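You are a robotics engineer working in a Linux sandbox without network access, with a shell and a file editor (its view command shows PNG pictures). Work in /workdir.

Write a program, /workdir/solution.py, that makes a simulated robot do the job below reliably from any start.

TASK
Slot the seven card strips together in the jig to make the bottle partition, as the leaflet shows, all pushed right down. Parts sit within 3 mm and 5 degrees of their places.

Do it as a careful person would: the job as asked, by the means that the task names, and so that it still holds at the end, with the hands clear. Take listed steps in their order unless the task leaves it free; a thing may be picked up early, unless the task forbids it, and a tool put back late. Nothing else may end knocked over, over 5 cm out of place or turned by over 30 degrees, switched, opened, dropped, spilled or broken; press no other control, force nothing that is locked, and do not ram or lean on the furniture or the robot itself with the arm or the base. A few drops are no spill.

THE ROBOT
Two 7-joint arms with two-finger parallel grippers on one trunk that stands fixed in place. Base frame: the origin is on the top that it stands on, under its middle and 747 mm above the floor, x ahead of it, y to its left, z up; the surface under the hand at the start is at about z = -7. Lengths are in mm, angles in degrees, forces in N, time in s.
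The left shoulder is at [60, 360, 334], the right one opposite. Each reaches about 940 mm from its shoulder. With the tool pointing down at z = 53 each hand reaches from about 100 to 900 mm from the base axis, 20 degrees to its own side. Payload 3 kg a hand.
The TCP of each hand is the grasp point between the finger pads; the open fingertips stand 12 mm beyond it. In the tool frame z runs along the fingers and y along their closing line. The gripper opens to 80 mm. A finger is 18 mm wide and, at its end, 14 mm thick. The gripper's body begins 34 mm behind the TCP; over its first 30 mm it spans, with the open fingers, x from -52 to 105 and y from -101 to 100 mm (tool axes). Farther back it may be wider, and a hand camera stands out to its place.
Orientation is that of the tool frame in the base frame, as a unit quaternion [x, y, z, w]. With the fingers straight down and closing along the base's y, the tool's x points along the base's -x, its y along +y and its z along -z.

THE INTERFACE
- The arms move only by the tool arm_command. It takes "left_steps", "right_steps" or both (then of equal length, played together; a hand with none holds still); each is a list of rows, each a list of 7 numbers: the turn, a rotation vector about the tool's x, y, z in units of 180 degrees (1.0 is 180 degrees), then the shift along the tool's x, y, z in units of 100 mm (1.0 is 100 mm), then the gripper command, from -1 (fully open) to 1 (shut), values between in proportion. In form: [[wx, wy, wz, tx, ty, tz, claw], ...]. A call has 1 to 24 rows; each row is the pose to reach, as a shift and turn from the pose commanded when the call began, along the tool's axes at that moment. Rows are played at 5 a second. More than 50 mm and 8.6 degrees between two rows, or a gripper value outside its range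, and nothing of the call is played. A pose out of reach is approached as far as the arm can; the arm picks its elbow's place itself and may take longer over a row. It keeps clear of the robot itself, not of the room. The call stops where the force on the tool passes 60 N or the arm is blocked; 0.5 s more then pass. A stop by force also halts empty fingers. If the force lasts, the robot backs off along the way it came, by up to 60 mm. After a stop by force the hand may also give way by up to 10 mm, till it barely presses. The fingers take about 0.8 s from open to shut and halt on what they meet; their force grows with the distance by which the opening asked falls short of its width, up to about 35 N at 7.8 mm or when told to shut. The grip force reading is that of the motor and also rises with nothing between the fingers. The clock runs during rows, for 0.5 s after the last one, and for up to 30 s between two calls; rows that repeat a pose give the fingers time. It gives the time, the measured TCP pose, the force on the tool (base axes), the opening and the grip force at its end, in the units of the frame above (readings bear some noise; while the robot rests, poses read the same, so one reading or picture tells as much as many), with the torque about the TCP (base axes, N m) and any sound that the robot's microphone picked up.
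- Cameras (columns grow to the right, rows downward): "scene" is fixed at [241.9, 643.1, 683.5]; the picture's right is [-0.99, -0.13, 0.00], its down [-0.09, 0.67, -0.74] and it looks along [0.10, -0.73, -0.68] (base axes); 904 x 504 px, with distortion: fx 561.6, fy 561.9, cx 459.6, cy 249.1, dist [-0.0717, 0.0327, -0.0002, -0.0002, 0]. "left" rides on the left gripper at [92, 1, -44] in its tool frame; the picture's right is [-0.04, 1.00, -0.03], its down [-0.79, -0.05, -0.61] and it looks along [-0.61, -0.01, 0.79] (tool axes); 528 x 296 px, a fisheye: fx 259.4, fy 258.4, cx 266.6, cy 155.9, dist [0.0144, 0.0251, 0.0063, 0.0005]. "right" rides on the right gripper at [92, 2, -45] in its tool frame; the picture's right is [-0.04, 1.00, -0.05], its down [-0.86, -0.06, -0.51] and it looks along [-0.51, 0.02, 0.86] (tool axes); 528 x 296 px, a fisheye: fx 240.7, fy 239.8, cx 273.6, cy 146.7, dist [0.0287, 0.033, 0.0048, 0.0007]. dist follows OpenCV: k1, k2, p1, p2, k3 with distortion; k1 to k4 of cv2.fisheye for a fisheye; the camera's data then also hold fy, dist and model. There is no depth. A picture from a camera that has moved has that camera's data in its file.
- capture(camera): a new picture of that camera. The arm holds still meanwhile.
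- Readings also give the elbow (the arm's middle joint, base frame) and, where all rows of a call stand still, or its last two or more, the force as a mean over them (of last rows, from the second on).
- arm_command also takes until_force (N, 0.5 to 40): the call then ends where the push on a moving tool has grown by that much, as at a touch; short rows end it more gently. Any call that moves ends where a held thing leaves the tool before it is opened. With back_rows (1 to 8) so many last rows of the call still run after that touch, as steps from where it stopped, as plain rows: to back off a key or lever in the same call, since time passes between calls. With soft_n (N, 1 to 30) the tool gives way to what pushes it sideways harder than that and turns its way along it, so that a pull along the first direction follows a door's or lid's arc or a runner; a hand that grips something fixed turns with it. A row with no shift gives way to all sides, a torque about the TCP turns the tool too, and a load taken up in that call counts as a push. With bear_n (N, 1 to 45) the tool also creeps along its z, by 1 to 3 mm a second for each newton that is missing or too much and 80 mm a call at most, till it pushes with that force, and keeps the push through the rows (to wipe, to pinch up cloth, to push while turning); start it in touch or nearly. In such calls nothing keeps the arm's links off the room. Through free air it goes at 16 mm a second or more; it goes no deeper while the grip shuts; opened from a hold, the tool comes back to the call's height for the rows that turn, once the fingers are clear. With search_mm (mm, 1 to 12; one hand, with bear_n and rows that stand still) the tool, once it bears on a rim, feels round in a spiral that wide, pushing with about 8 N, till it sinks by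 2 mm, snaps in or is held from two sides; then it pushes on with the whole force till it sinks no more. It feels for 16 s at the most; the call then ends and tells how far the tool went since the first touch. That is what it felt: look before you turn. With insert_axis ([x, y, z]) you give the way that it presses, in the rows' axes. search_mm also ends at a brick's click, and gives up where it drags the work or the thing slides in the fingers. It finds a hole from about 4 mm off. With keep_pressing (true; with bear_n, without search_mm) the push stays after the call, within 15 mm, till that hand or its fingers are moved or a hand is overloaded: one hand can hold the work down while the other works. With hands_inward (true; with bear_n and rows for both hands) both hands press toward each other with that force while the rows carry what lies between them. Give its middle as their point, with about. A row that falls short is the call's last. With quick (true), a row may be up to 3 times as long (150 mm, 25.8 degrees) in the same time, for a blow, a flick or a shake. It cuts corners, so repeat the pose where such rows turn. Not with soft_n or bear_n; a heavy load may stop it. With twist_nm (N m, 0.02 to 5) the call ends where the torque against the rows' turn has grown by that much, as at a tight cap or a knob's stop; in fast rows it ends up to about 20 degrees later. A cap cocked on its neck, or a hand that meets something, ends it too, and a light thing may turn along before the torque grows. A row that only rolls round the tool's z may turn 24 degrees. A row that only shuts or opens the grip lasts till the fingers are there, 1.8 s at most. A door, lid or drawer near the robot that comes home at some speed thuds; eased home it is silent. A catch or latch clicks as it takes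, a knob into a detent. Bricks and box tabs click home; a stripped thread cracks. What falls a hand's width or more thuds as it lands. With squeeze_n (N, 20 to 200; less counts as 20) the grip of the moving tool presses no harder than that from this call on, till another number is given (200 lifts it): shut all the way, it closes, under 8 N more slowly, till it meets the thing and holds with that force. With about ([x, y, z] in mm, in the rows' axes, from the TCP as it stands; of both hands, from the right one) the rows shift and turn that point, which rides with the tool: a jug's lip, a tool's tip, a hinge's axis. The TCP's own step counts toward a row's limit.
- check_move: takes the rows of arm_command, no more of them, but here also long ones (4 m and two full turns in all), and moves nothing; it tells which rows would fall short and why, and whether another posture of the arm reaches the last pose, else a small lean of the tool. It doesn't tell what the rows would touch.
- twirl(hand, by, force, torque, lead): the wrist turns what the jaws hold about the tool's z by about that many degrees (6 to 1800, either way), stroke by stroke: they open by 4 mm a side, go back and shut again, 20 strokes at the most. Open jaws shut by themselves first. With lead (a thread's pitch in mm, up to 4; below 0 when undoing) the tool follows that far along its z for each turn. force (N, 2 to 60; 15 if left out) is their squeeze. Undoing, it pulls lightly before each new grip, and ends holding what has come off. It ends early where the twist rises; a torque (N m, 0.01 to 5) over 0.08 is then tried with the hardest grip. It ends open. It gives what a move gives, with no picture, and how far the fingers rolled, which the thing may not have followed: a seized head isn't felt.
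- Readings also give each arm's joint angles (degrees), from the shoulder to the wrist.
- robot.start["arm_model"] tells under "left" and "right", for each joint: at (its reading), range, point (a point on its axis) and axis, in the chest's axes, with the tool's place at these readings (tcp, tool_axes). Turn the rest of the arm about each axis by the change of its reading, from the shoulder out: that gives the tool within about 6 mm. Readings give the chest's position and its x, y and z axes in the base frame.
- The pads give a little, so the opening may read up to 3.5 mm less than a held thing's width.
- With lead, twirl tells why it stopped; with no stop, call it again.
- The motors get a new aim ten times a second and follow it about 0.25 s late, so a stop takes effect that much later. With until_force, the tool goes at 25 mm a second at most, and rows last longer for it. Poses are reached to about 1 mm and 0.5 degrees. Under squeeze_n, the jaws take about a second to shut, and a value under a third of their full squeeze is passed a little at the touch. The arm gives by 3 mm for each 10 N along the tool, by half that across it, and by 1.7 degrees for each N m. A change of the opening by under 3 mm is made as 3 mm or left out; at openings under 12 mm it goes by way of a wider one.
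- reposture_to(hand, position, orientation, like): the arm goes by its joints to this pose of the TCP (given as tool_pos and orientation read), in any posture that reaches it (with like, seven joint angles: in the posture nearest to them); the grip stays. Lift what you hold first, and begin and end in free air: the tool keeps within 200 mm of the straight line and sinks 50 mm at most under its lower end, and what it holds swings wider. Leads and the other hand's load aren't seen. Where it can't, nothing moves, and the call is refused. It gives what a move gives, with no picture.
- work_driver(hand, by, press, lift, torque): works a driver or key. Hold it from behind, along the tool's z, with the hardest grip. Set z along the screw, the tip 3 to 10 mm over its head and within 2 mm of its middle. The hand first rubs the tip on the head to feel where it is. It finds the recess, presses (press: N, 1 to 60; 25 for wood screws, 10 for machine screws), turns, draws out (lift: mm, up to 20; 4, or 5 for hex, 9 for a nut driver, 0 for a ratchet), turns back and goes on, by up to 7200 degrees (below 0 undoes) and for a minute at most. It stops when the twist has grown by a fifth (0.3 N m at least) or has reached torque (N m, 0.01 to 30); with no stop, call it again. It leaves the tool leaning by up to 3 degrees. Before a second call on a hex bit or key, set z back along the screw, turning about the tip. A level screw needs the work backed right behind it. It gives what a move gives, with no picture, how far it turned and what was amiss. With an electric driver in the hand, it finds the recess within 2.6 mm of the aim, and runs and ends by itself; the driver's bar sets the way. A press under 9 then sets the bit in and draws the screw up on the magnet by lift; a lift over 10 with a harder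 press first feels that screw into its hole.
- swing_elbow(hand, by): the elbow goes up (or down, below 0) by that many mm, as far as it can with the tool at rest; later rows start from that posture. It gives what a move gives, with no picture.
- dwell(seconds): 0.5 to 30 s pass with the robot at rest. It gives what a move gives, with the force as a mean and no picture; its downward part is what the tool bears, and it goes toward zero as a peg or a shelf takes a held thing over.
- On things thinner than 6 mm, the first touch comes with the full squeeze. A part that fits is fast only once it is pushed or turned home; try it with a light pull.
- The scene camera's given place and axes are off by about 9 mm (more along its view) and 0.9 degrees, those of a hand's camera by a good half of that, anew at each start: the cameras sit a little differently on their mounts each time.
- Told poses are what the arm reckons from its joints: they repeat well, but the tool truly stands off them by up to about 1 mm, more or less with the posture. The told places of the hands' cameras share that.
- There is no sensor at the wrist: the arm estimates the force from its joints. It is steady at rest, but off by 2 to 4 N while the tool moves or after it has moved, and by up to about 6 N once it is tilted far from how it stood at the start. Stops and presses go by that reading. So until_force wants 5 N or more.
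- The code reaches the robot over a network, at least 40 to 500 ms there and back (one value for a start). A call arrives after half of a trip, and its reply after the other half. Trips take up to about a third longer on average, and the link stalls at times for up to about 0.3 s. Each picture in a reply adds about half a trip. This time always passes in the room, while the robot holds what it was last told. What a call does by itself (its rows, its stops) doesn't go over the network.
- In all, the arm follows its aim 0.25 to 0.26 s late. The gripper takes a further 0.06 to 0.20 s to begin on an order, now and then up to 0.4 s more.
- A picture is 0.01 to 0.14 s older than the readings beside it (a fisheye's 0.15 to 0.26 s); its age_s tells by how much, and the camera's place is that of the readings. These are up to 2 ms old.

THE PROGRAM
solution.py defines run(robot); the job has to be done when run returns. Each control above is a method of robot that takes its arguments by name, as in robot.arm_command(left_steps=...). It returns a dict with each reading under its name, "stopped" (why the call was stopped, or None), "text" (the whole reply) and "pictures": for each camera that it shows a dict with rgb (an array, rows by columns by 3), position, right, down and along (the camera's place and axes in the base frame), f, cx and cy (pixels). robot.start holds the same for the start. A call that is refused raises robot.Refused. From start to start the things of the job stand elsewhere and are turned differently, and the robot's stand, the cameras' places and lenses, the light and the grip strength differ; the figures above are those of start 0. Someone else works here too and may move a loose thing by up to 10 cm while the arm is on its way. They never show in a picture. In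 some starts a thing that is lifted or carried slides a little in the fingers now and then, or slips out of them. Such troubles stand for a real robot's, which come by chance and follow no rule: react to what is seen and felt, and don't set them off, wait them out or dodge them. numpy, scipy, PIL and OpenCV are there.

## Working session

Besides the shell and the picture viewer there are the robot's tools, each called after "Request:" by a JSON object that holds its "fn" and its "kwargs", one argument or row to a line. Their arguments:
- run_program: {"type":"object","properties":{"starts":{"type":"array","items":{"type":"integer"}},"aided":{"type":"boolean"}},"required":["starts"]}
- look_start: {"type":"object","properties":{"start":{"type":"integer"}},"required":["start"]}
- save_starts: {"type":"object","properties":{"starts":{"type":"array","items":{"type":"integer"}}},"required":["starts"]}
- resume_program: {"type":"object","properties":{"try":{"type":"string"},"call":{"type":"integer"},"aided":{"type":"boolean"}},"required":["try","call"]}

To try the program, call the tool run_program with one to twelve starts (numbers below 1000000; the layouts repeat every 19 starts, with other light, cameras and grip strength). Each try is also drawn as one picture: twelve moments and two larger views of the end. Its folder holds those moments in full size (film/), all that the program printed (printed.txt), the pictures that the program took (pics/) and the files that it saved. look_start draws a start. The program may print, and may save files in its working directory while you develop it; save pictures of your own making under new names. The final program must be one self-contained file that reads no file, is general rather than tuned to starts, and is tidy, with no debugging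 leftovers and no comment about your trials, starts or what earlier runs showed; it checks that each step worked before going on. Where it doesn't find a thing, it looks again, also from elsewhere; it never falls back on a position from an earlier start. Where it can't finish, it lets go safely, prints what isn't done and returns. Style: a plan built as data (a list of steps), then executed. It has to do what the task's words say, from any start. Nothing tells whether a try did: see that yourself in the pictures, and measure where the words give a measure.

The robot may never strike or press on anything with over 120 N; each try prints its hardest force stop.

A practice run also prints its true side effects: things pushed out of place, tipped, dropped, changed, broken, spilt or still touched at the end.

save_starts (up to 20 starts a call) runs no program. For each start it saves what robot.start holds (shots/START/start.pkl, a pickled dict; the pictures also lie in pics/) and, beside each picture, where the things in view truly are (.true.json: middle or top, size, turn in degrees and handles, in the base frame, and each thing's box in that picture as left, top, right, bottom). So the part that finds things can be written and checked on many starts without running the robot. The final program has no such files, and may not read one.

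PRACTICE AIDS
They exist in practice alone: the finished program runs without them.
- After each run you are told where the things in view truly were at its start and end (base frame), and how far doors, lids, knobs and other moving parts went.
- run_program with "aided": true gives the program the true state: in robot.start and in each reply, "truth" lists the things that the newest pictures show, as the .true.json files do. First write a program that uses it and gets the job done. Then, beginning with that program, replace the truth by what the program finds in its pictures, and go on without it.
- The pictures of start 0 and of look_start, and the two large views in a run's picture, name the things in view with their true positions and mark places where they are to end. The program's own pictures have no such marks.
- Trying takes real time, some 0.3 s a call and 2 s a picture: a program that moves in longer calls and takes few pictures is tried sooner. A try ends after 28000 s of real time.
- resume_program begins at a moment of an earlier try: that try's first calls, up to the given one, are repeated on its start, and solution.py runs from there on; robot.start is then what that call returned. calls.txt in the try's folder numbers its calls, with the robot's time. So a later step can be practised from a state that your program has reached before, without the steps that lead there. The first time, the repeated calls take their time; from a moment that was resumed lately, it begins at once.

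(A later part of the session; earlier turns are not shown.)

```bash
cd /workdir && ls && wc -l src/*.py dev/*.py && cat src/00_head.py src/10_arm.py
```

```text
dev
old
pics
runs
shots
solution.py
src
start0
v
   83 src/00_head.py
  175 src/10_arm.py
  100 src/20_view.py
  152 src/30_parts.py
   80 src/40_jig.py
   48 src/50_strips.py
   97 src/60_hand.py
   82 src/70_load.py
  123 src/80_job.py
   74 dev/aided1.py
   46 dev/base.py
   10 dev/build.py
   26 dev/e1.py
   31 dev/e2.py
   45 dev/e3.py
   18 dev/e4.py
   22 dev/e5.py
   13 dev/e6.py
   21 dev/e7.py
   14 dev/e8.py
   34 dev/g1.py
   40 dev/g2.py
   32 dev/g3.py
   21 dev/g4.py
   88 dev/hook.py
  115 dev/job1.py
   39 dev/lib.py
   11 dev/mont.py
   13 dev/slips.py
   16 dev/t1.py
   14 dev/t2.py
   13 dev/tr.py
   12 dev/u.py
   28 dev/x1.py
   40 dev/x2.py
   19 dev/x3.py
   36 dev/x4.py
 1831 total
"""Slot seven card strips together in a jig to make a bottle partition."""
import itertools
from dataclasses import dataclass, replace
from functools import cached_property

import cv2
import numpy as np
from scipy.ndimage import gaussian_filter1d
from scipy.spatial.transform import Rotation

UP = np.array([0.0, 0.0, 1.0])


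class Trouble(Exception):
    """A step did not work out."""


def turn(axes, degrees):
    return Rotation.from_euler(axes, degrees, degrees=True).as_matrix()


def spin(vector):
    return Rotation.from_rotvec(vector, degrees=True).as_matrix()


def spin_of(matrix):
    return Rotation.from_matrix(matrix).as_rotvec(degrees=True)


def wrap(degrees):
    return (degrees + 180.0) % 360.0 - 180.0


def norm(vectors):
    return np.linalg.norm(vectors, axis=-1)


def around(reach, step):
    """Even steps to both sides of zero."""
    return step * np.arange(-(reach // step), reach // step + 1)


def grid(*ranges):
    """Every combination of the given values, one to a row."""
    return np.stack(np.meshgrid(*ranges, indexing="ij"), -1).reshape(-1, len(ranges)).astype(float)


@dataclass(frozen=True, eq=False)
class Frame:
    """Where a thing is: its origin, its axes as columns, and its size against nominal."""
    at: np.ndarray
    axes: np.ndarray
    scale: float = 1.0

    @classmethod
    def level(cls, at, yaw=0.0, scale=1.0):
        return cls(np.array(at, float), turn("z", yaw), scale)

    @property
    def yaw(self):
        return np.degrees(np.arctan2(self.axes[1, 0], self.axes[0, 0]))

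    @property
    def inverse(self):
        return Frame(-self.at @ self.axes / self.scale, self.axes.T, 1.0 / self.scale)

    def point(self, own):
        return self.at + self.scale * np.asarray(own, float) @ self.axes.T

    def __matmul__(self, inner):
        return Frame(self.point(inner.at), self.axes @ inner.axes, self.scale * inner.scale)

    def nudged(self, change, pivot=(0.0, 0.0, 0.0)):
        """Shifted by three numbers and turned by three more, in its own axes and about its own point."""
        axes = spin(change[3:])
        return self @ Frame(np.add(change[:3], pivot) - axes @ pivot, axes)

    def change_to(self, other):
        step = self.inverse @ other
        return np.concatenate([step.at, spin_of(step.axes)])


ORIGIN = Frame.level([0, 0, 0])

# ---------------------------------------------------------------- the arms

FINGERS_DOWN = np.diag([-1.0, 1.0, -1.0])
FINGERTIP = 12.0                 # beyond the TCP
WRIST_BACK, WRIST_ASIDE = 207.0, 88.0
EASY_SPAN = (245.0, 670.0)       # shoulder to wrist, well within the elbow's range
FULL_SPAN = (195.0, 705.0)
ROLL_MIDDLE, ROLL_PLAY = -45.0, 140.0    # the last joint's range, less a margin
CRUISE_Z = 350.0                 # above all that stands on the table


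@dataclass(frozen=True)
class Pose:
    """A tool pose. The heading runs from the hand's camera to its fingers; pitch lifts the camera."""
    at: np.ndarray
    heading: float
    pitch: float = 0.0
    bank: float = 0.0

    @classmethod
    def of(cls, at, axes):
        heading, pitch, bank = Rotation.from_matrix(axes @ FINGERS_DOWN).as_euler("ZYX", degrees=True)
        return cls(np.array(at, float), heading, pitch, bank)

    @property
    def axes(self):
        return turn("ZYX", [self.heading, self.pitch, self.bank]) @ FINGERS_DOWN

    @property
    def frame(self):
        return Frame(self.at, self.axes)

    def shifted(self, by):
        return replace(self, at=self.at + by)

    def raised(self, by):
        return self.shifted(by * UP)

    def at_height(self, z):
        return self.raised(z - self.at[2])


class Arm:
    """One arm: its readings, its reach and its moves."""

    def __init__(self, robot, side):
        self.robot, self.side = robot, side
        self.sign = 1.0 if side == "left" else -1.0
        start = robot.start
        self.shoulder = np.add(start["chest position"], start["arm_model"][side]["point"][0])
        self.read(start)
        self.aim = self.pose
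        self.opening = self.gap

    def read(self, reply):
        def own(name):
            return reply[f"{self.side}_{name}"]
        self.pose = Pose.of(own("tool_pos"), Rotation.from_quat(own("orientation")).as_matrix())
        self.force = np.array(own("wrist_force"), float)
        self.gap = own("finger_gap")
        self.joints = own("joint angles")
        self.elbow = np.array(own("elbow"), float)

    def wrist_offset(self, pose):
        return pose.at - WRIST_BACK * pose.axes[:, 2] - self.shoulder

    def span(self, pose):
        """Distance from shoulder to wrist with the elbow up."""
        offset, axis = self.wrist_offset(pose), pose.axes[:, 2]
        along = offset @ axis
        return np.hypot(along, norm(offset - along * axis) - WRIST_ASIDE)

    def bearing(self, pose):
        offset = self.wrist_offset(pose)
        return np.degrees(np.arctan2(offset[1], offset[0]))

    def roll(self, pose):
        """How far the last joint stands from the middle of its range."""
        return wrap(self.sign * (pose.heading - self.bearing(pose)) - ROLL_MIDDLE)

    def strain(self, pose):
        """0 for an easy pose, 1 at the edge of the reach, more beyond it."""
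        span = self.span(pose)
        return max(0.0, (EASY_SPAN[0] - span) / (EASY_SPAN[0] - FULL_SPAN[0]),
                   (span - EASY_SPAN[1]) / (FULL_SPAN[1] - EASY_SPAN[1]),
                   (abs(self.roll(pose)) - ROLL_PLAY) / 15.0 + 1.0)

    def within(self, pose, low=EASY_SPAN[0], high=EASY_SPAN[1]):
        """The pose, moved toward or away from the shoulder till the span is within the limits."""
        for _ in range(6):
            span = self.span(pose)
            pose = pose.shifted(turn("z", self.bearing(pose))[:, 0] * (np.clip(span, low, high) - span))
        return pose

    def play(self, poses, **options):
        """Go through the poses. Returns why the arm stopped early, or None."""
        for first in range(0, len(poses), 20):
            part, origin, axes = poses[first:first + 20], self.aim, self.aim.axes
            rows = [[*map(float, spin_of(axes.T @ pose.axes) / 180.0),
                     *map(float, axes.T @ (pose.at - origin.at) / 100.0),
                     float(np.clip(1.0 - self.opening / 40.0, -1.0, 1.0))] for pose in part]
            reply = self.robot.arm_command(**{f"{self.side}_steps": rows}, **options)
            self.read(reply)
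            self.aim = part[-1]
            if reply["stopped"]:
                way = self.aim.at - origin.at
                got = np.clip((self.pose.at - origin.at) @ way / max(way @ way, 1e-6), 0.0, 1.0)
                self.aim = replace(self.pose, at=origin.at + got * way)
            self.follow_readings(bool(reply["stopped"]))
            if reply["stopped"]:
                return reply["stopped"]
        return None

    def follow_readings(self, stopped):
        """Keep the reckoned aim near the readings, unless a load holds the arm off its aim."""
        if norm(self.force) > 4.0 and not stopped:
            return
        miss = self.pose.at - self.aim.at
        twist = spin_of(self.pose.axes @ self.aim.axes.T)
        share = 1.0 if norm(miss) > 3.0 or norm(twist) > 1.5 else 0.25
        self.aim = Pose.of(self.aim.at + share * miss, spin(share * twist) @ self.aim.axes)

    def path(self, goal, step):
        """Poses along a line to the goal, turning the way the wrist can and skirting the shoulder."""
        origin = self.aim
        swing = self.sign * (self.roll(goal) - self.roll(origin)) + wrap(self.bearing(goal) - self.bearing(origin))
        angles = np.array([swing, goal.pitch - origin.pitch, goal.bank - origin.bank])
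        count = int(max(norm(goal.at - origin.at) / step, norm(angles) / 7.0)) + 1
        nearest = min(EASY_SPAN[0], self.span(origin) - 3.0, self.span(goal) - 3.0)
        begin = np.array([origin.heading, origin.pitch, origin.bank])
        poses = [Pose(origin.at + (goal.at - origin.at) * k, *(begin + angles * k))
                 for k in np.arange(1, count + 1) / count]
        if norm((goal.at - origin.at)[:2]) < 30.0:
            return poses
        return [self.cleared(self.within(pose, nearest, np.inf)) for pose in poses[:-1]] + poses[-1:]

    def cleared(self, pose):
        return pose

    def go(self, goal, step=30.0):
        """Move through free air, and make sure of the arrival."""
        for _ in range(3):
            stopped = self.play(self.path(goal, step) + [goal])
            if stopped:
                raise Trouble(f"the {self.side} arm was {stopped}")
            if norm(self.pose.at - goal.at) < 2.5 and norm(spin_of(self.pose.axes @ goal.axes.T)) < 1.5:
                return
        raise Trouble(f"the {self.side} arm does not reach {goal.at.round()}")

    def feel(self, goal, force, step=4.0):
        """Move slowly toward the goal. True if the force ended the move."""
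        return bool(self.play(self.path(goal, step), until_force=force))

    def set_jaws(self, opening):
        self.opening = opening
        self.play([self.aim] * 3)

    def lift_elbow(self):
        """Bring the elbow back up if it has wandered to the side."""
        across = turn("z", self.bearing(self.pose))[:, 1]
        if abs((self.elbow - self.shoulder) @ across) > 90.0:
            self.read(self.robot.swing_elbow(hand=self.side, by=200.0))

    def rest_pose(self):
        bearing = self.sign * 35.0
        return Pose(self.shoulder + turn("z", bearing)[:, 0] * 400.0, 0.0).at_height(CRUISE_Z)

    def park(self):
        rest = self.rest_pose()
        if norm(self.aim.at - rest.at) > 10.0:
            if self.aim.at[2] < CRUISE_Z - 10.0:
                self.go(self.within(self.aim.at_height(CRUISE_Z)), 45.0)
            self.go(rest, 40.0)
```

```bash
cd /workdir && cat src/20_view.py src/30_parts.py
```

```text
# ---------------------------------------------------------------- shapes, in mm at nominal size

@dataclass(frozen=True, eq=False)
class Shape:
    """A body as its edges (n, 2, 3) and as convex blocks, each a set of planes (k, 4)."""
    edges: np.ndarray
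    blocks: tuple

    def __add__(self, other):
        return Shape(np.concatenate([self.edges, other.edges]), self.blocks + other.blocks)

    def placed(self, frame):
        def move(planes):
            normals = planes[:, :3] @ frame.axes.T
            return np.column_stack([normals, frame.scale * planes[:, 3] + normals @ frame.at])
        return Shape(frame.point(self.edges), tuple(map(move, self.blocks)))

    def hides(self, eye, points, margin=-0.05):
        """Which points lie behind the body (grown by the margin) as seen from the eye."""
        hidden = np.zeros(len(points), bool)
        for planes in self.blocks:
            room = planes[:, 3] + margin - planes[:, :3] @ eye
            rate = (points - eye) @ planes[:, :3].T
            share = room / np.where(np.abs(rate) < 1e-9, 1e-9, rate)
            enter = np.where(rate <= -1e-9, share, 0.0).max(1)
            leave = np.where(rate > -1e-9, share, 1.0).min(1)
            hidden |= np.maximum(enter, 0.0) < np.minimum(leave, 1.0)
        return hidden


NOTHING = Shape(np.zeros((0, 2, 3)), ())


def prism(outline, axis, low, high):
    """An outline in the two other axes, drawn out along one axis. It hides what its hull hides."""
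    outline = np.array(outline, float)
    low, high = sorted((low, high))
    first, second = np.insert(outline, axis, low, 1), np.insert(outline, axis, high, 1)
    edges = np.concatenate([np.stack(pair, 1) for pair in (
        (first, np.roll(first, -1, 0)), (second, np.roll(second, -1, 0)), (first, second))])
    hull = outline[cv2.convexHull(outline.astype(np.float32), returnPoints=False)[:, 0]]
    sides = np.roll(hull, -1, 0) - hull
    normals = np.column_stack([sides[:, 1], -sides[:, 0]]) / norm(sides)[:, None]
    normals *= np.sign(np.sum(normals * (hull - hull.mean(0)), 1))[:, None]
    walls = np.column_stack([np.insert(normals, axis, 0.0, 1), np.sum(normals * hull, 1)])
    caps = [[*np.eye(3)[axis], high], [*-np.eye(3)[axis], -low]]
    return Shape(edges, (np.vstack([walls, caps]),))


def box(xs, ys, zs):
    return prism([(xs[0], ys[0]), (xs[1], ys[0]), (xs[1], ys[1]), (xs[0], ys[1])], 2, *zs)


def dots(edges, counts):
    """So many points on each edge, and the edges' directions there."""
    edge = np.repeat(np.arange(len(counts)), counts)
    share = (np.arange(len(edge)) - (np.cumsum(counts) - counts)[edge] + 0.5) / counts[edge]
    ways = edges[edge, 1] - edges[edge, 0]
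    return edges[edge, 0] + share[:, None] * ways, ways / norm(ways)[:, None]


PITCH, HEIGHT, CARD = 38.0, 56.0, 2.0
LENGTH = {"long": 174.0, "short": 136.0}
SLOTS = {"long": (-57.0, -19.0, 19.0, 57.0), "short": (-38.0, 0.0, 38.0)}
PLATE = np.array([79.6, 109.8])          # half the jig's width and length
TABLE_Z, RACK_Z, WALL_Z = -12.0, -3.5, 24.3      # against the jig's floor


def jig_shape():
    """The jig: a plate with a wall and a comb at each end. The long strips run along its y."""
    shape = box((-PLATE[0], PLATE[0]), (-PLATE[1], PLATE[1]), (TABLE_Z, 0.0))
    wall = np.array([(87.5, 0), (101, 0), (101, WALL_Z), (89.9, WALL_Z), (87.5, 20.2)])
    teeth = (np.array([(1.4, 0), (36.6, 0), (36.6, 16.2), (34.2, 20.2), (3.8, 20.2), (1.4, 16.2)]),
             np.array([(39.4, 0), (57.9, 0), (57.9, 20.2), (41.8, 20.2), (39.4, 16.2)]))
    for end in (1, -1):
        shape += prism(wall * [end, 1], 0, -57.9, 57.9)
        for tooth, side in itertools.product(teeth, (1, -1)):
            shape += prism(tooth * [side, 1], 1, 73.0 * end, 87.5 * end)
    return shape


def strip_shape(kind, thickness=CARD):
    """An upright strip about its middle: x along it, y through it."""
    half, top = LENGTH[kind] / 2, HEIGHT / 2
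    notch = [(-4.6, top), (-1.3, top - 5), (-1.3, 0), (1.3, 0), (1.3, top - 5), (4.6, top)]
    outline = [(-half, top), *[(slot + x, z) for slot in SLOTS[kind] for x, z in notch],
               (half, top), (half, -top), (-half, -top)]
    return prism(np.array(outline) * [1, 1 if kind == "long" else -1], 1, -thickness / 2, thickness / 2)


def finger_shape(gap):
    """Both fingers in the tool's frame, a little oversize."""
    side = np.array([(-0.5, 13), (16, 13), (29, -20), (29, -60), (-0.5, -60)]) + [gap / 2, 0]
    return prism(side, 0, -10, 10) + prism(side * [-1, 1], 0, -10, 10)


JIG = jig_shape()
STRIPS = {kind: strip_shape(kind) for kind in LENGTH}


# ---------------------------------------------------------------- pictures and edges

def told_camera(picture):
    return Frame(np.array(picture["position"], float),
                 np.column_stack([picture[key] for key in ("right", "down", "along")]))


class View:
    """A picture with its camera's frame, and the fingers that stand in its way."""

    def __init__(self, picture, camera, fingers=NOTHING):
        self.picture, self.camera, self.fingers = picture, camera, fingers

    @cached_property
    def image(self):
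        """The picture with its dark parts lifted."""
        return 16.0 * np.sqrt(self.picture["rgb"].astype(np.float32) + 16.0)

    @cached_property
    def grain(self):
        """At each pixel, how clearly an edge runs there and which way, as a vector at twice its angle."""
        smooth = cv2.GaussianBlur(self.image, None, 0.7)
        du, dv = (cv2.Scharr(smooth, -1, *order) / 32.0 for order in ((1, 0), (0, 1)))
        moments = np.dstack([(du * du - dv * dv).sum(-1), 2 * (du * dv).sum(-1), (du * du + dv * dv).sum(-1)])
        moments = cv2.GaussianBlur(moments, None, 0.7)
        busy = cv2.dilate(moments[..., 2], np.ones((5, 5)))
        return moments[..., :2] / (0.75 * moments[..., 2] + 0.25 * busy + 6.0)[..., None]

    def project(self, points):
        x, y, z = np.moveaxis(((points - self.camera.at) @ self.camera.axes).astype(points.dtype), -1, 0)
        lens, k = self.picture, self.picture["dist"]
        radius = np.sqrt(x * x + y * y) + 1e-6
        angle = np.arctan2(radius, z)
        if lens["model"] == "fisheye":
            square = np.minimum(angle, 1.4) ** 2
            out = angle * (1 + square * (k[0] + square * (k[1] + square * (k[2] + square * k[3]))))
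        else:
            slope = np.tan(np.minimum(angle, 1.4))
            square = np.minimum(slope, 1.2) ** 2
            out = slope * (1 + square * (k[0] + square * (k[1] + square * k[4])))
        return np.stack([lens["cx"] + lens["f"] * out * x / radius, lens["cy"] + lens["fy"] * out * y / radius], -1)

    def shows(self, pixels, margin=3.0):
        height, width = self.image.shape[:2]
        u, v = pixels[..., 0], pixels[..., 1]
        inside = (u > margin) & (u < width - 1 - margin) & (v > margin) & (v < height - 1 - margin)
        return inside & (np.hypot(u - self.picture["cx"], v - self.picture["cy"]) < self.picture["f"])

    def trace(self, points, ways):
        """Where edge points lie in the picture, and the edges' normals there."""
        pixels = self.project(points)
        du, dv = np.moveaxis(self.project(points + 0.5 * ways) - pixels, -1, 0)
        size = np.sqrt(du * du + dv * dv) + 1e-6
        return pixels, np.stack([-dv / size, du / size], -1)

    def clearness(self, points, ways):
        """How well the picture bears out edges through these points: 1 at best, about 0 by chance."""
        pixels, normals = self.trace(points, ways)
        (u, v), (first, second) = np.moveaxis(normals, -1, 0), np.moveaxis(look_up(self.grain, pixels), -1, 0)
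        return first * (u * u - v * v) + second * 2 * u * v

    def sample(self, shape, frame, others=NOTHING, spacing=4.0):
        """Points some pixels apart, in the shape's own frame, on all of its edges that the view shows."""
        ends = self.project(frame.point(shape.edges))
        points, ways = dots(shape.edges, np.minimum(norm(ends[:, 1] - ends[:, 0]) / spacing + 0.3, 120).astype(int))
        there = frame.point(points)
        seen = self.shows(self.project(there))
        seen &= ~shape.placed(frame).hides(self.camera.at, there)
        seen &= ~(others + self.fingers).hides(self.camera.at, there, 0.5)
        return points[seen], ways[seen]

    def colour_steps(self, pixels, normals, reach):
        """The colour step near each expected edge point: where it is, and how sure."""
        offsets = around(reach + 2.5, 0.5)
        along = np.stack([normals[:, 1], -normals[:, 0]], -1)
        across = pixels[:, None] + offsets[:, None] * normals[:, None]
        colours = np.mean([look_up(self.image, across + k * along[:, None]) for k in (-1.3, 0.0, 1.3)], axis=0)
        offset, height = peak(2.0 * norm(gaussian_filter1d(colours, 1.2, axis=1, order=1)), offsets, reach)
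        return pixels + offset[:, None] * normals, np.clip((height - 2.0) / 6.0, 0.0, 1.0)


def look_up(image, pixels):
    flat = pixels.reshape(-1, 2).astype(np.float32)
    rows = np.resize(flat, (len(flat) // 512 + 1, 512, 2))
    found = cv2.remap(image, rows, None, cv2.INTER_LINEAR, borderMode=cv2.BORDER_REPLICATE)
    return found.reshape(-1, image.shape[2])[:len(flat)].reshape(*pixels.shape[:-1], image.shape[2])


def peak(strength, offsets, reach):
    """The best peak of each row of edge strengths, nearer ones preferred: its offset and height."""
    before, middle, after = strength[:, :-2], strength[:, 1:-1], strength[:, 2:]
    inner = offsets[1:-1]
    worth = np.sqrt(middle) * np.exp(-0.5 * (inner / (0.7 * reach)) ** 2)
    worth *= (middle >= before) & (middle > after) & (np.abs(inner) <= reach)
    best = np.arange(len(strength)), worth.argmax(1)
    bend = np.minimum(before[best] - 2 * middle[best] + after[best], -1e-9)
    fine = np.clip(0.5 * (before[best] - after[best]) / bend, -0.5, 0.5)
    return inner[best[1]] + fine * (offsets[1] - offsets[0]), middle[best] * (worth[best] > 0)


def settle(misses, weights, values, spread, tolerance, rounds):
    """Robust least squares for values that are expected near zero. Returns them with their covariance."""
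    for _ in range(rounds):
        now = misses(values)
        slopes = np.column_stack([(misses(values + 1e-3 * step) - now) / 1e-3 for step in np.diag(spread)])
        trust = weights / (1.0 + (now / tolerance) ** 2) ** 2
        doubt = np.linalg.inv(slopes.T @ (slopes * trust[:, None]) + np.eye(len(values)))
        values = values - spread * (doubt @ (slopes.T @ (trust * now) + values / spread))
    return values, doubt * np.outer(spread, spread)


@dataclass(frozen=True, eq=False)
class Fit:
    frame: Frame
    doubt: np.ndarray        # covariance of the frame's six numbers
    support: float           # the share of the edges in view that the pictures show there


def fit_shape(views, shape, guess, spread, reaches, others=NOTHING, pivot=(0.0, 0.0, 0.0)):
    """Move the shape from the guess till its edges lie on those of the pictures."""
    def misses(values):
        frame = guess.nudged(values, pivot)
        return np.concatenate([np.sum((view.project(frame.point(points)) - found) * normals, 1)
                               for view, points, normals, found, _ in matches])

    def match(view, frame, reach):
        points, ways = view.sample(shape, frame, others)
        pixels, normals = view.trace(frame.point(points), ways @ frame.axes.T)
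        return view, points, normals, *view.colour_steps(pixels, normals, reach)

    change = np.zeros(6)
    for reach in reaches:
        matches = [match(view, guess.nudged(change, pivot), reach) for view in views]
        weights = np.concatenate([sure for *_, sure in matches])
        change, doubt = settle(misses, weights, change, np.array(spread, float), reach / 2, 2)
    support = np.sum(weights * (np.abs(misses(change)) < 0.8)) / max(len(weights), 30)
    return Fit(guess.nudged(change, pivot), doubt, support)


def rate(view, points, ways, guess, changes, pivot=(0.0, 0.0, 0.0)):
    """The mean clearness of the edge points for each change to the guess."""
    worth = np.zeros(len(changes))
    turns, which = np.unique(changes[:, 3:], axis=0, return_inverse=True)
    for number, vector in enumerate(turns):
        frame = guess.nudged([0.0, 0.0, 0.0, *vector], pivot)
        rows = np.flatnonzero(which.ravel() == number)
        for part in np.array_split(rows, len(rows) // 1000 + 1):
            there = frame.point(points) + (changes[part, :3] @ guess.axes.T)[:, None]
            worth[part] = view.clearness(np.float32(there), np.float32(ways @ frame.axes.T)).sum(1)
    return worth / max(len(points), 1)
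```

```bash
cd /workdir && cat src/40_jig.py src/50_strips.py src/60_hand.py
```

```text
# ---------------------------------------------------------------- finding the jig

def spot_jig(picture, middle, reach, cell, scales=(0.97,)):
    """The best wood-coloured rectangle of the jig's size on the table about a point, if there is one."""
    view, steps = View(picture, told_camera(picture)), around(reach, cell)
    ground = middle + grid(steps, steps, 0).reshape(len(steps), -1, 3)
    pixels = view.project(ground)
    shown = view.shows(pixels)
    if shown.mean() < 0.02:
        return None
    colours = look_up(picture["rgb"], pixels) + 4.0
    tints = colours / colours.sum(-1, keepdims=True)
    red, green, blue = np.moveaxis(tints / np.median(tints[shown], 0), -1, 0)
    hue = (green - blue) / np.maximum(red - blue, 1e-3)
    wood = np.clip((red - blue) / (red + blue) / 0.1 - 0.8, 0.0, 1.0) * (hue > 0.15) * (hue < 1.0) * shown
    near = around(170.0, cell)
    window = grid(near, near).reshape(len(near), -1, 2)
    best, jig = 0.45, None
    for scale, yaw in itertools.product(scales, around(88.0, 2.0)):
        outside = (np.abs(window @ turn("z", yaw)[:2, :2]) - scale * PLATE).max(-1)
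        plate, rim = outside < 0.0, (outside >= 0.0) & (outside < 25.0)
        worth = cv2.filter2D(wood, -1, plate / plate.sum() - rim / rim.sum(), borderType=cv2.BORDER_CONSTANT)
        if worth.max() > best:
            best, jig = worth.max(), Frame.level(ground[np.unravel_index(worth.argmax(), worth.shape)], yaw, scale)
    return jig


class Eye:
    """A hand's camera. From views of the jig it learns both its own mount and where the jig is for its arm."""
    SPREAD = np.array([15, 15, 15, 0.05, 0.05, 4, 5, 5, 5, 0.5, 0.5, 0.5, 0.06])      # jig, mount, size
    ARM_DOUBT = np.diag([0.35, 0.35, 0.35, 0.05, 0.05, 0.05]) ** 2

    def __init__(self, jig):
        self.first_guess = self.jig = jig
        self.values, self.covariance = np.zeros(len(self.SPREAD)), np.diag(self.SPREAD ** 2)
        self.sightings = []

    def frames(self, values, told):
        """The jig in the base frame, and the camera in the jig's frame."""
        jig = self.first_guess.nudged(values[:6])
        jig = replace(jig, scale=jig.scale + values[12])
        return jig, jig.inverse @ told.nudged(values[6:12])

    def view(self, picture, tool, gap):
        camera = self.frames(self.values, told_camera(picture))[1]
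        return View(picture, camera, finger_shape(gap).placed(self.jig.inverse @ tool))

    def learn(self, view, others=NOTHING):
        """Take in one more view of the jig. False if the view doesn't show it."""
        slack = np.clip(3.0 * self.doubt(view), 3.0, 18.0)
        changes = grid(around(slack, 1.5), around(slack, 1.5), around(slack, 3.0), 0, 0, around(slack / 9, 1.0))
        worth = rate(view, *view.sample(JIG, ORIGIN, others, 12.0), ORIGIN, changes)
        guess = ORIGIN.nudged(changes[worth.argmax()])
        fit = fit_shape([view], JIG, guess, (5, 5, 8, 1, 1, 1), (4, 3, 3, 2, 1.5), others)
        self.last = fit
        if fit.support < 0.55:
            return False
        sharpness = np.linalg.cholesky(np.linalg.inv(fit.doubt + self.ARM_DOUBT)).T
        self.sightings.append((told_camera(view.picture), fit.frame.inverse @ view.camera, sharpness))
        for tolerance in (100.0, 10.0, 4.0):
            self.values, self.covariance = settle(self.misses, 1.0, self.values, self.SPREAD, tolerance, 2)
        self.jig = self.frames(self.values, view.camera)[0]
        return True

    def doubt(self, view):
        """How far the jig may lie from where the view is expected to show it."""
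        cameras = (self.frames(self.values + step, told_camera(view.picture))[1]
                   for step in np.linalg.cholesky(self.covariance).T)
        return norm([norm(gap_between(view.camera, camera)[:3]) for camera in cameras])

    def misses(self, values):
        return np.concatenate([sharpness @ gap_between(seen, self.frames(values, told)[1])
                               for told, seen, sharpness in self.sightings])


def gap_between(camera, other):
    """How far the jig seems shifted and turned if the camera is taken for the other."""
    return ORIGIN.change_to(camera @ replace(other, scale=camera.scale).inverse)


# ---------------------------------------------------------------- finding the strips

@dataclass(frozen=True, eq=False)
class Strip:
    """A strip and where it is in the jig's frame."""
    kind: str
    frame: Frame


def shapes_of(strips):
    return sum((STRIPS[strip.kind].placed(strip.frame) for strip in strips), NOTHING)


def outline_dots(kind):
    """Points on a strip's outline: close together on the ends and slots, which tell most."""
    edges = strip_shape(kind, 0.0).edges
    edges = edges[:len(edges) // 3]
    along, _, up = np.abs(edges[:, 1] - edges[:, 0]).T
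    return dots(edges, (along / 14.0 + up / np.where(up > 40.0, 4.0, 12.0) + 0.3).astype(int))


def fit_strip(views, strip, others, spread=(3, 2, 0.5, 4, 0.5, 1)):
    """Fit a strip to the views. It is tried to both sides too, as one face's edge may pass for the other's."""
    obstacles = JIG + shapes_of(others)
    fits = [fit_shape(views, STRIPS[strip.kind], strip.frame.nudged([0, aside, 0, 0, 0, 0]), spread,
                      (3, 2, 2, 1.5), obstacles) for aside in (0.0, -1.2, 1.2)]
    return max(fits, key=lambda fit: fit.support)


def find_standing(views, middle, reach, known):
    """The strips that stand on edge, crosswise to the jig, about a point of a rack."""
    base = Frame.level([*middle, RACK_Z + HEIGHT / 2])
    changes = grid(around(reach[0], 1.0), around(reach[1], 1.0), 0, 0, 0, 0)
    worths = []
    for kind in LENGTH:
        points, ways = outline_dots(kind)
        upper = points[:, 2] > -12.0
        clearness = np.mean([rate(view, points[upper], ways[upper], base, changes) for view in views], 0)
        worths.append((clearness - 0.15) * upper.sum())
    worths, found = np.array(worths), []
    while worths.max() > 4.5:
        kind, best = np.unravel_index(worths.argmax(), worths.shape)
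        found.append(Strip(list(LENGTH)[kind], base.nudged(changes[best])))
        worths[:, np.abs(changes[:, 1] - changes[best, 1]) < 20.0] = 0.0
    fits = [fit_strip(views, strip, [*known, *(other for other in found if other is not strip)]) for strip in found]
    return [Strip(strip.kind, fit.frame) for strip, fit in zip(found, fits) if fit.support > 0.45]


# ---------------------------------------------------------------- an arm with its camera, at the jig

# Corners of the hand and the wrist, in the tool's frame.
HAND_HULL = np.vstack([grid((-10, 10), (-55, 55), 12), grid((-32, 32), (-101, 101), -36), grid(-52, (-30, 30), -34),
                       grid(115, (-22, 22), (-32, -70)), grid((-50, 50), (-50, 50), (-110, -210))])
LEAFLET_FOOT, LEAFLET_LEAN = 100.0, 0.5       # the room that is left for the leaflet behind the jig
TRAVEL_Z = 105.0                              # of the empty hand, over all strips

# Views that show a camera the jig: heading, slant of the line of sight, distance, and step to the side.
JIG_VIEWS = [(0, 8, 260, 0), (-45, 30, 215, 0), (-90, 0, 220, 0), (-135, 20, 215, 0), (-90, 38, 200, 0),
             (0, 12, 210, 130), (0, 38, 200, 0), (0, 12, 210, -130), (45, 15, 215, 0)]
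SWAY = np.array([(1, 1), (0, 0), (-1, -1), (0, 0), (-1, 1), (0, 0), (1, -1), (0, 0)])


class Hand(Arm):
    """An arm that looks and moves in the jig's frame."""

    def __init__(self, robot, side):
        super().__init__(robot, side)
        self.camera = self.pose.frame.inverse @ told_camera(robot.start["pictures"][side])
        self.eye = self.partner = None

    @property
    def jig(self):
        return self.eye.jig

    @property
    def tool(self):
        """The tool's frame in the jig's."""
        return self.jig.inverse @ self.pose.frame

    def overhang(self, pose):
        """How far the hand would reach into the leaflet's room."""
        x, _, z = ((pose.frame.point(HAND_HULL) - self.jig.at) @ self.jig.axes).T
        return np.max((x - LEAFLET_FOOT - LEAFLET_LEAN * (z - TABLE_Z))[z < CRUISE_Z - 40.0], initial=0.0)

    def cleared(self, pose):
        return pose.shifted(-self.overhang(pose) * self.jig.axes[:, 0]) if self.eye else pose

    def visit(self, goal):
        """Go to a pose over the work, with the other arm out of the way."""
        self.partner.park()
        floor = self.jig.at[2] + TRAVEL_Z
        if self.aim.at[2] < floor - 5.0:
            self.go(self.aim.at_height(floor), 20.0)
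        if self.aim.at[2] > CRUISE_Z - 10.0:
            self.go(self.within(goal.at_height(CRUISE_Z)), 40.0)
        self.go(goal.at_height(max(goal.at[2], floor)))
        self.lift_elbow()

    def sway(self, goal, reach):
        """Sink or rise to the goal while swaying across and along the jig."""
        rise = self.aim.at[2] - goal.at[2]
        self.play([goal.shifted(self.jig.axes[:, :2] @ (reach * side)).raised(rise * (1.0 - row / len(SWAY)))
                   for row, side in enumerate(SWAY, 1)])

    def picture(self):
        self.play([self.aim])
        return self.robot.capture(camera=self.side)["pictures"][self.side]

    def view(self):
        return self.eye.view(self.picture(), self.pose.frame, self.gap)

    def gaze(self, target, heading, slant, distance, aside=0.0):
        """The pose that shows the camera a point of the jig's frame."""
        own_slant = np.degrees(np.arctan2(-self.camera.axes[0, 2], self.camera.axes[2, 2]))
        pose = Pose(self.jig.point(target), self.jig.yaw + heading, own_slant - slant)
        offset = turn("ZY", [pose.heading, -slant]) @ [0.0, aside, distance]
        return self.cleared(self.within(pose.shifted(offset - pose.axes @ self.camera.at)))

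    def look(self, *sight):
        """A view from there, or None if the arm can't get there."""
        pose = self.gaze(*sight)
        if self.strain(pose) > 0.8:
            return None
        self.visit(pose)
        return self.view()

    def study_jig(self, rough, others=NOTHING):
        """Look at the jig from all round, till the camera's mount and the jig's place are known."""
        self.eye = Eye(rough)
        for heading in (0.0, -45.0 * self.sign, -90.0 * self.sign):
            view = self.look(ORIGIN.at, heading, 8.0, 280.0)
            jig = view and spot_jig(view.picture, rough.at, 260.0, 3.0, (0.9, 0.95, 1.0, 1.05))
            if jig:
                break
        else:
            raise Trouble(f"the {self.side} camera does not see the jig")
        self.eye = Eye(jig)
        for heading, *sight in JIG_VIEWS:
            view = self.look(ORIGIN.at, self.sign * heading, *sight)
            if view:
                self.eye.learn(view, others)
        if len(self.eye.sightings) < 5:
            raise Trouble(f"the {self.side} camera does not make out the jig")
```

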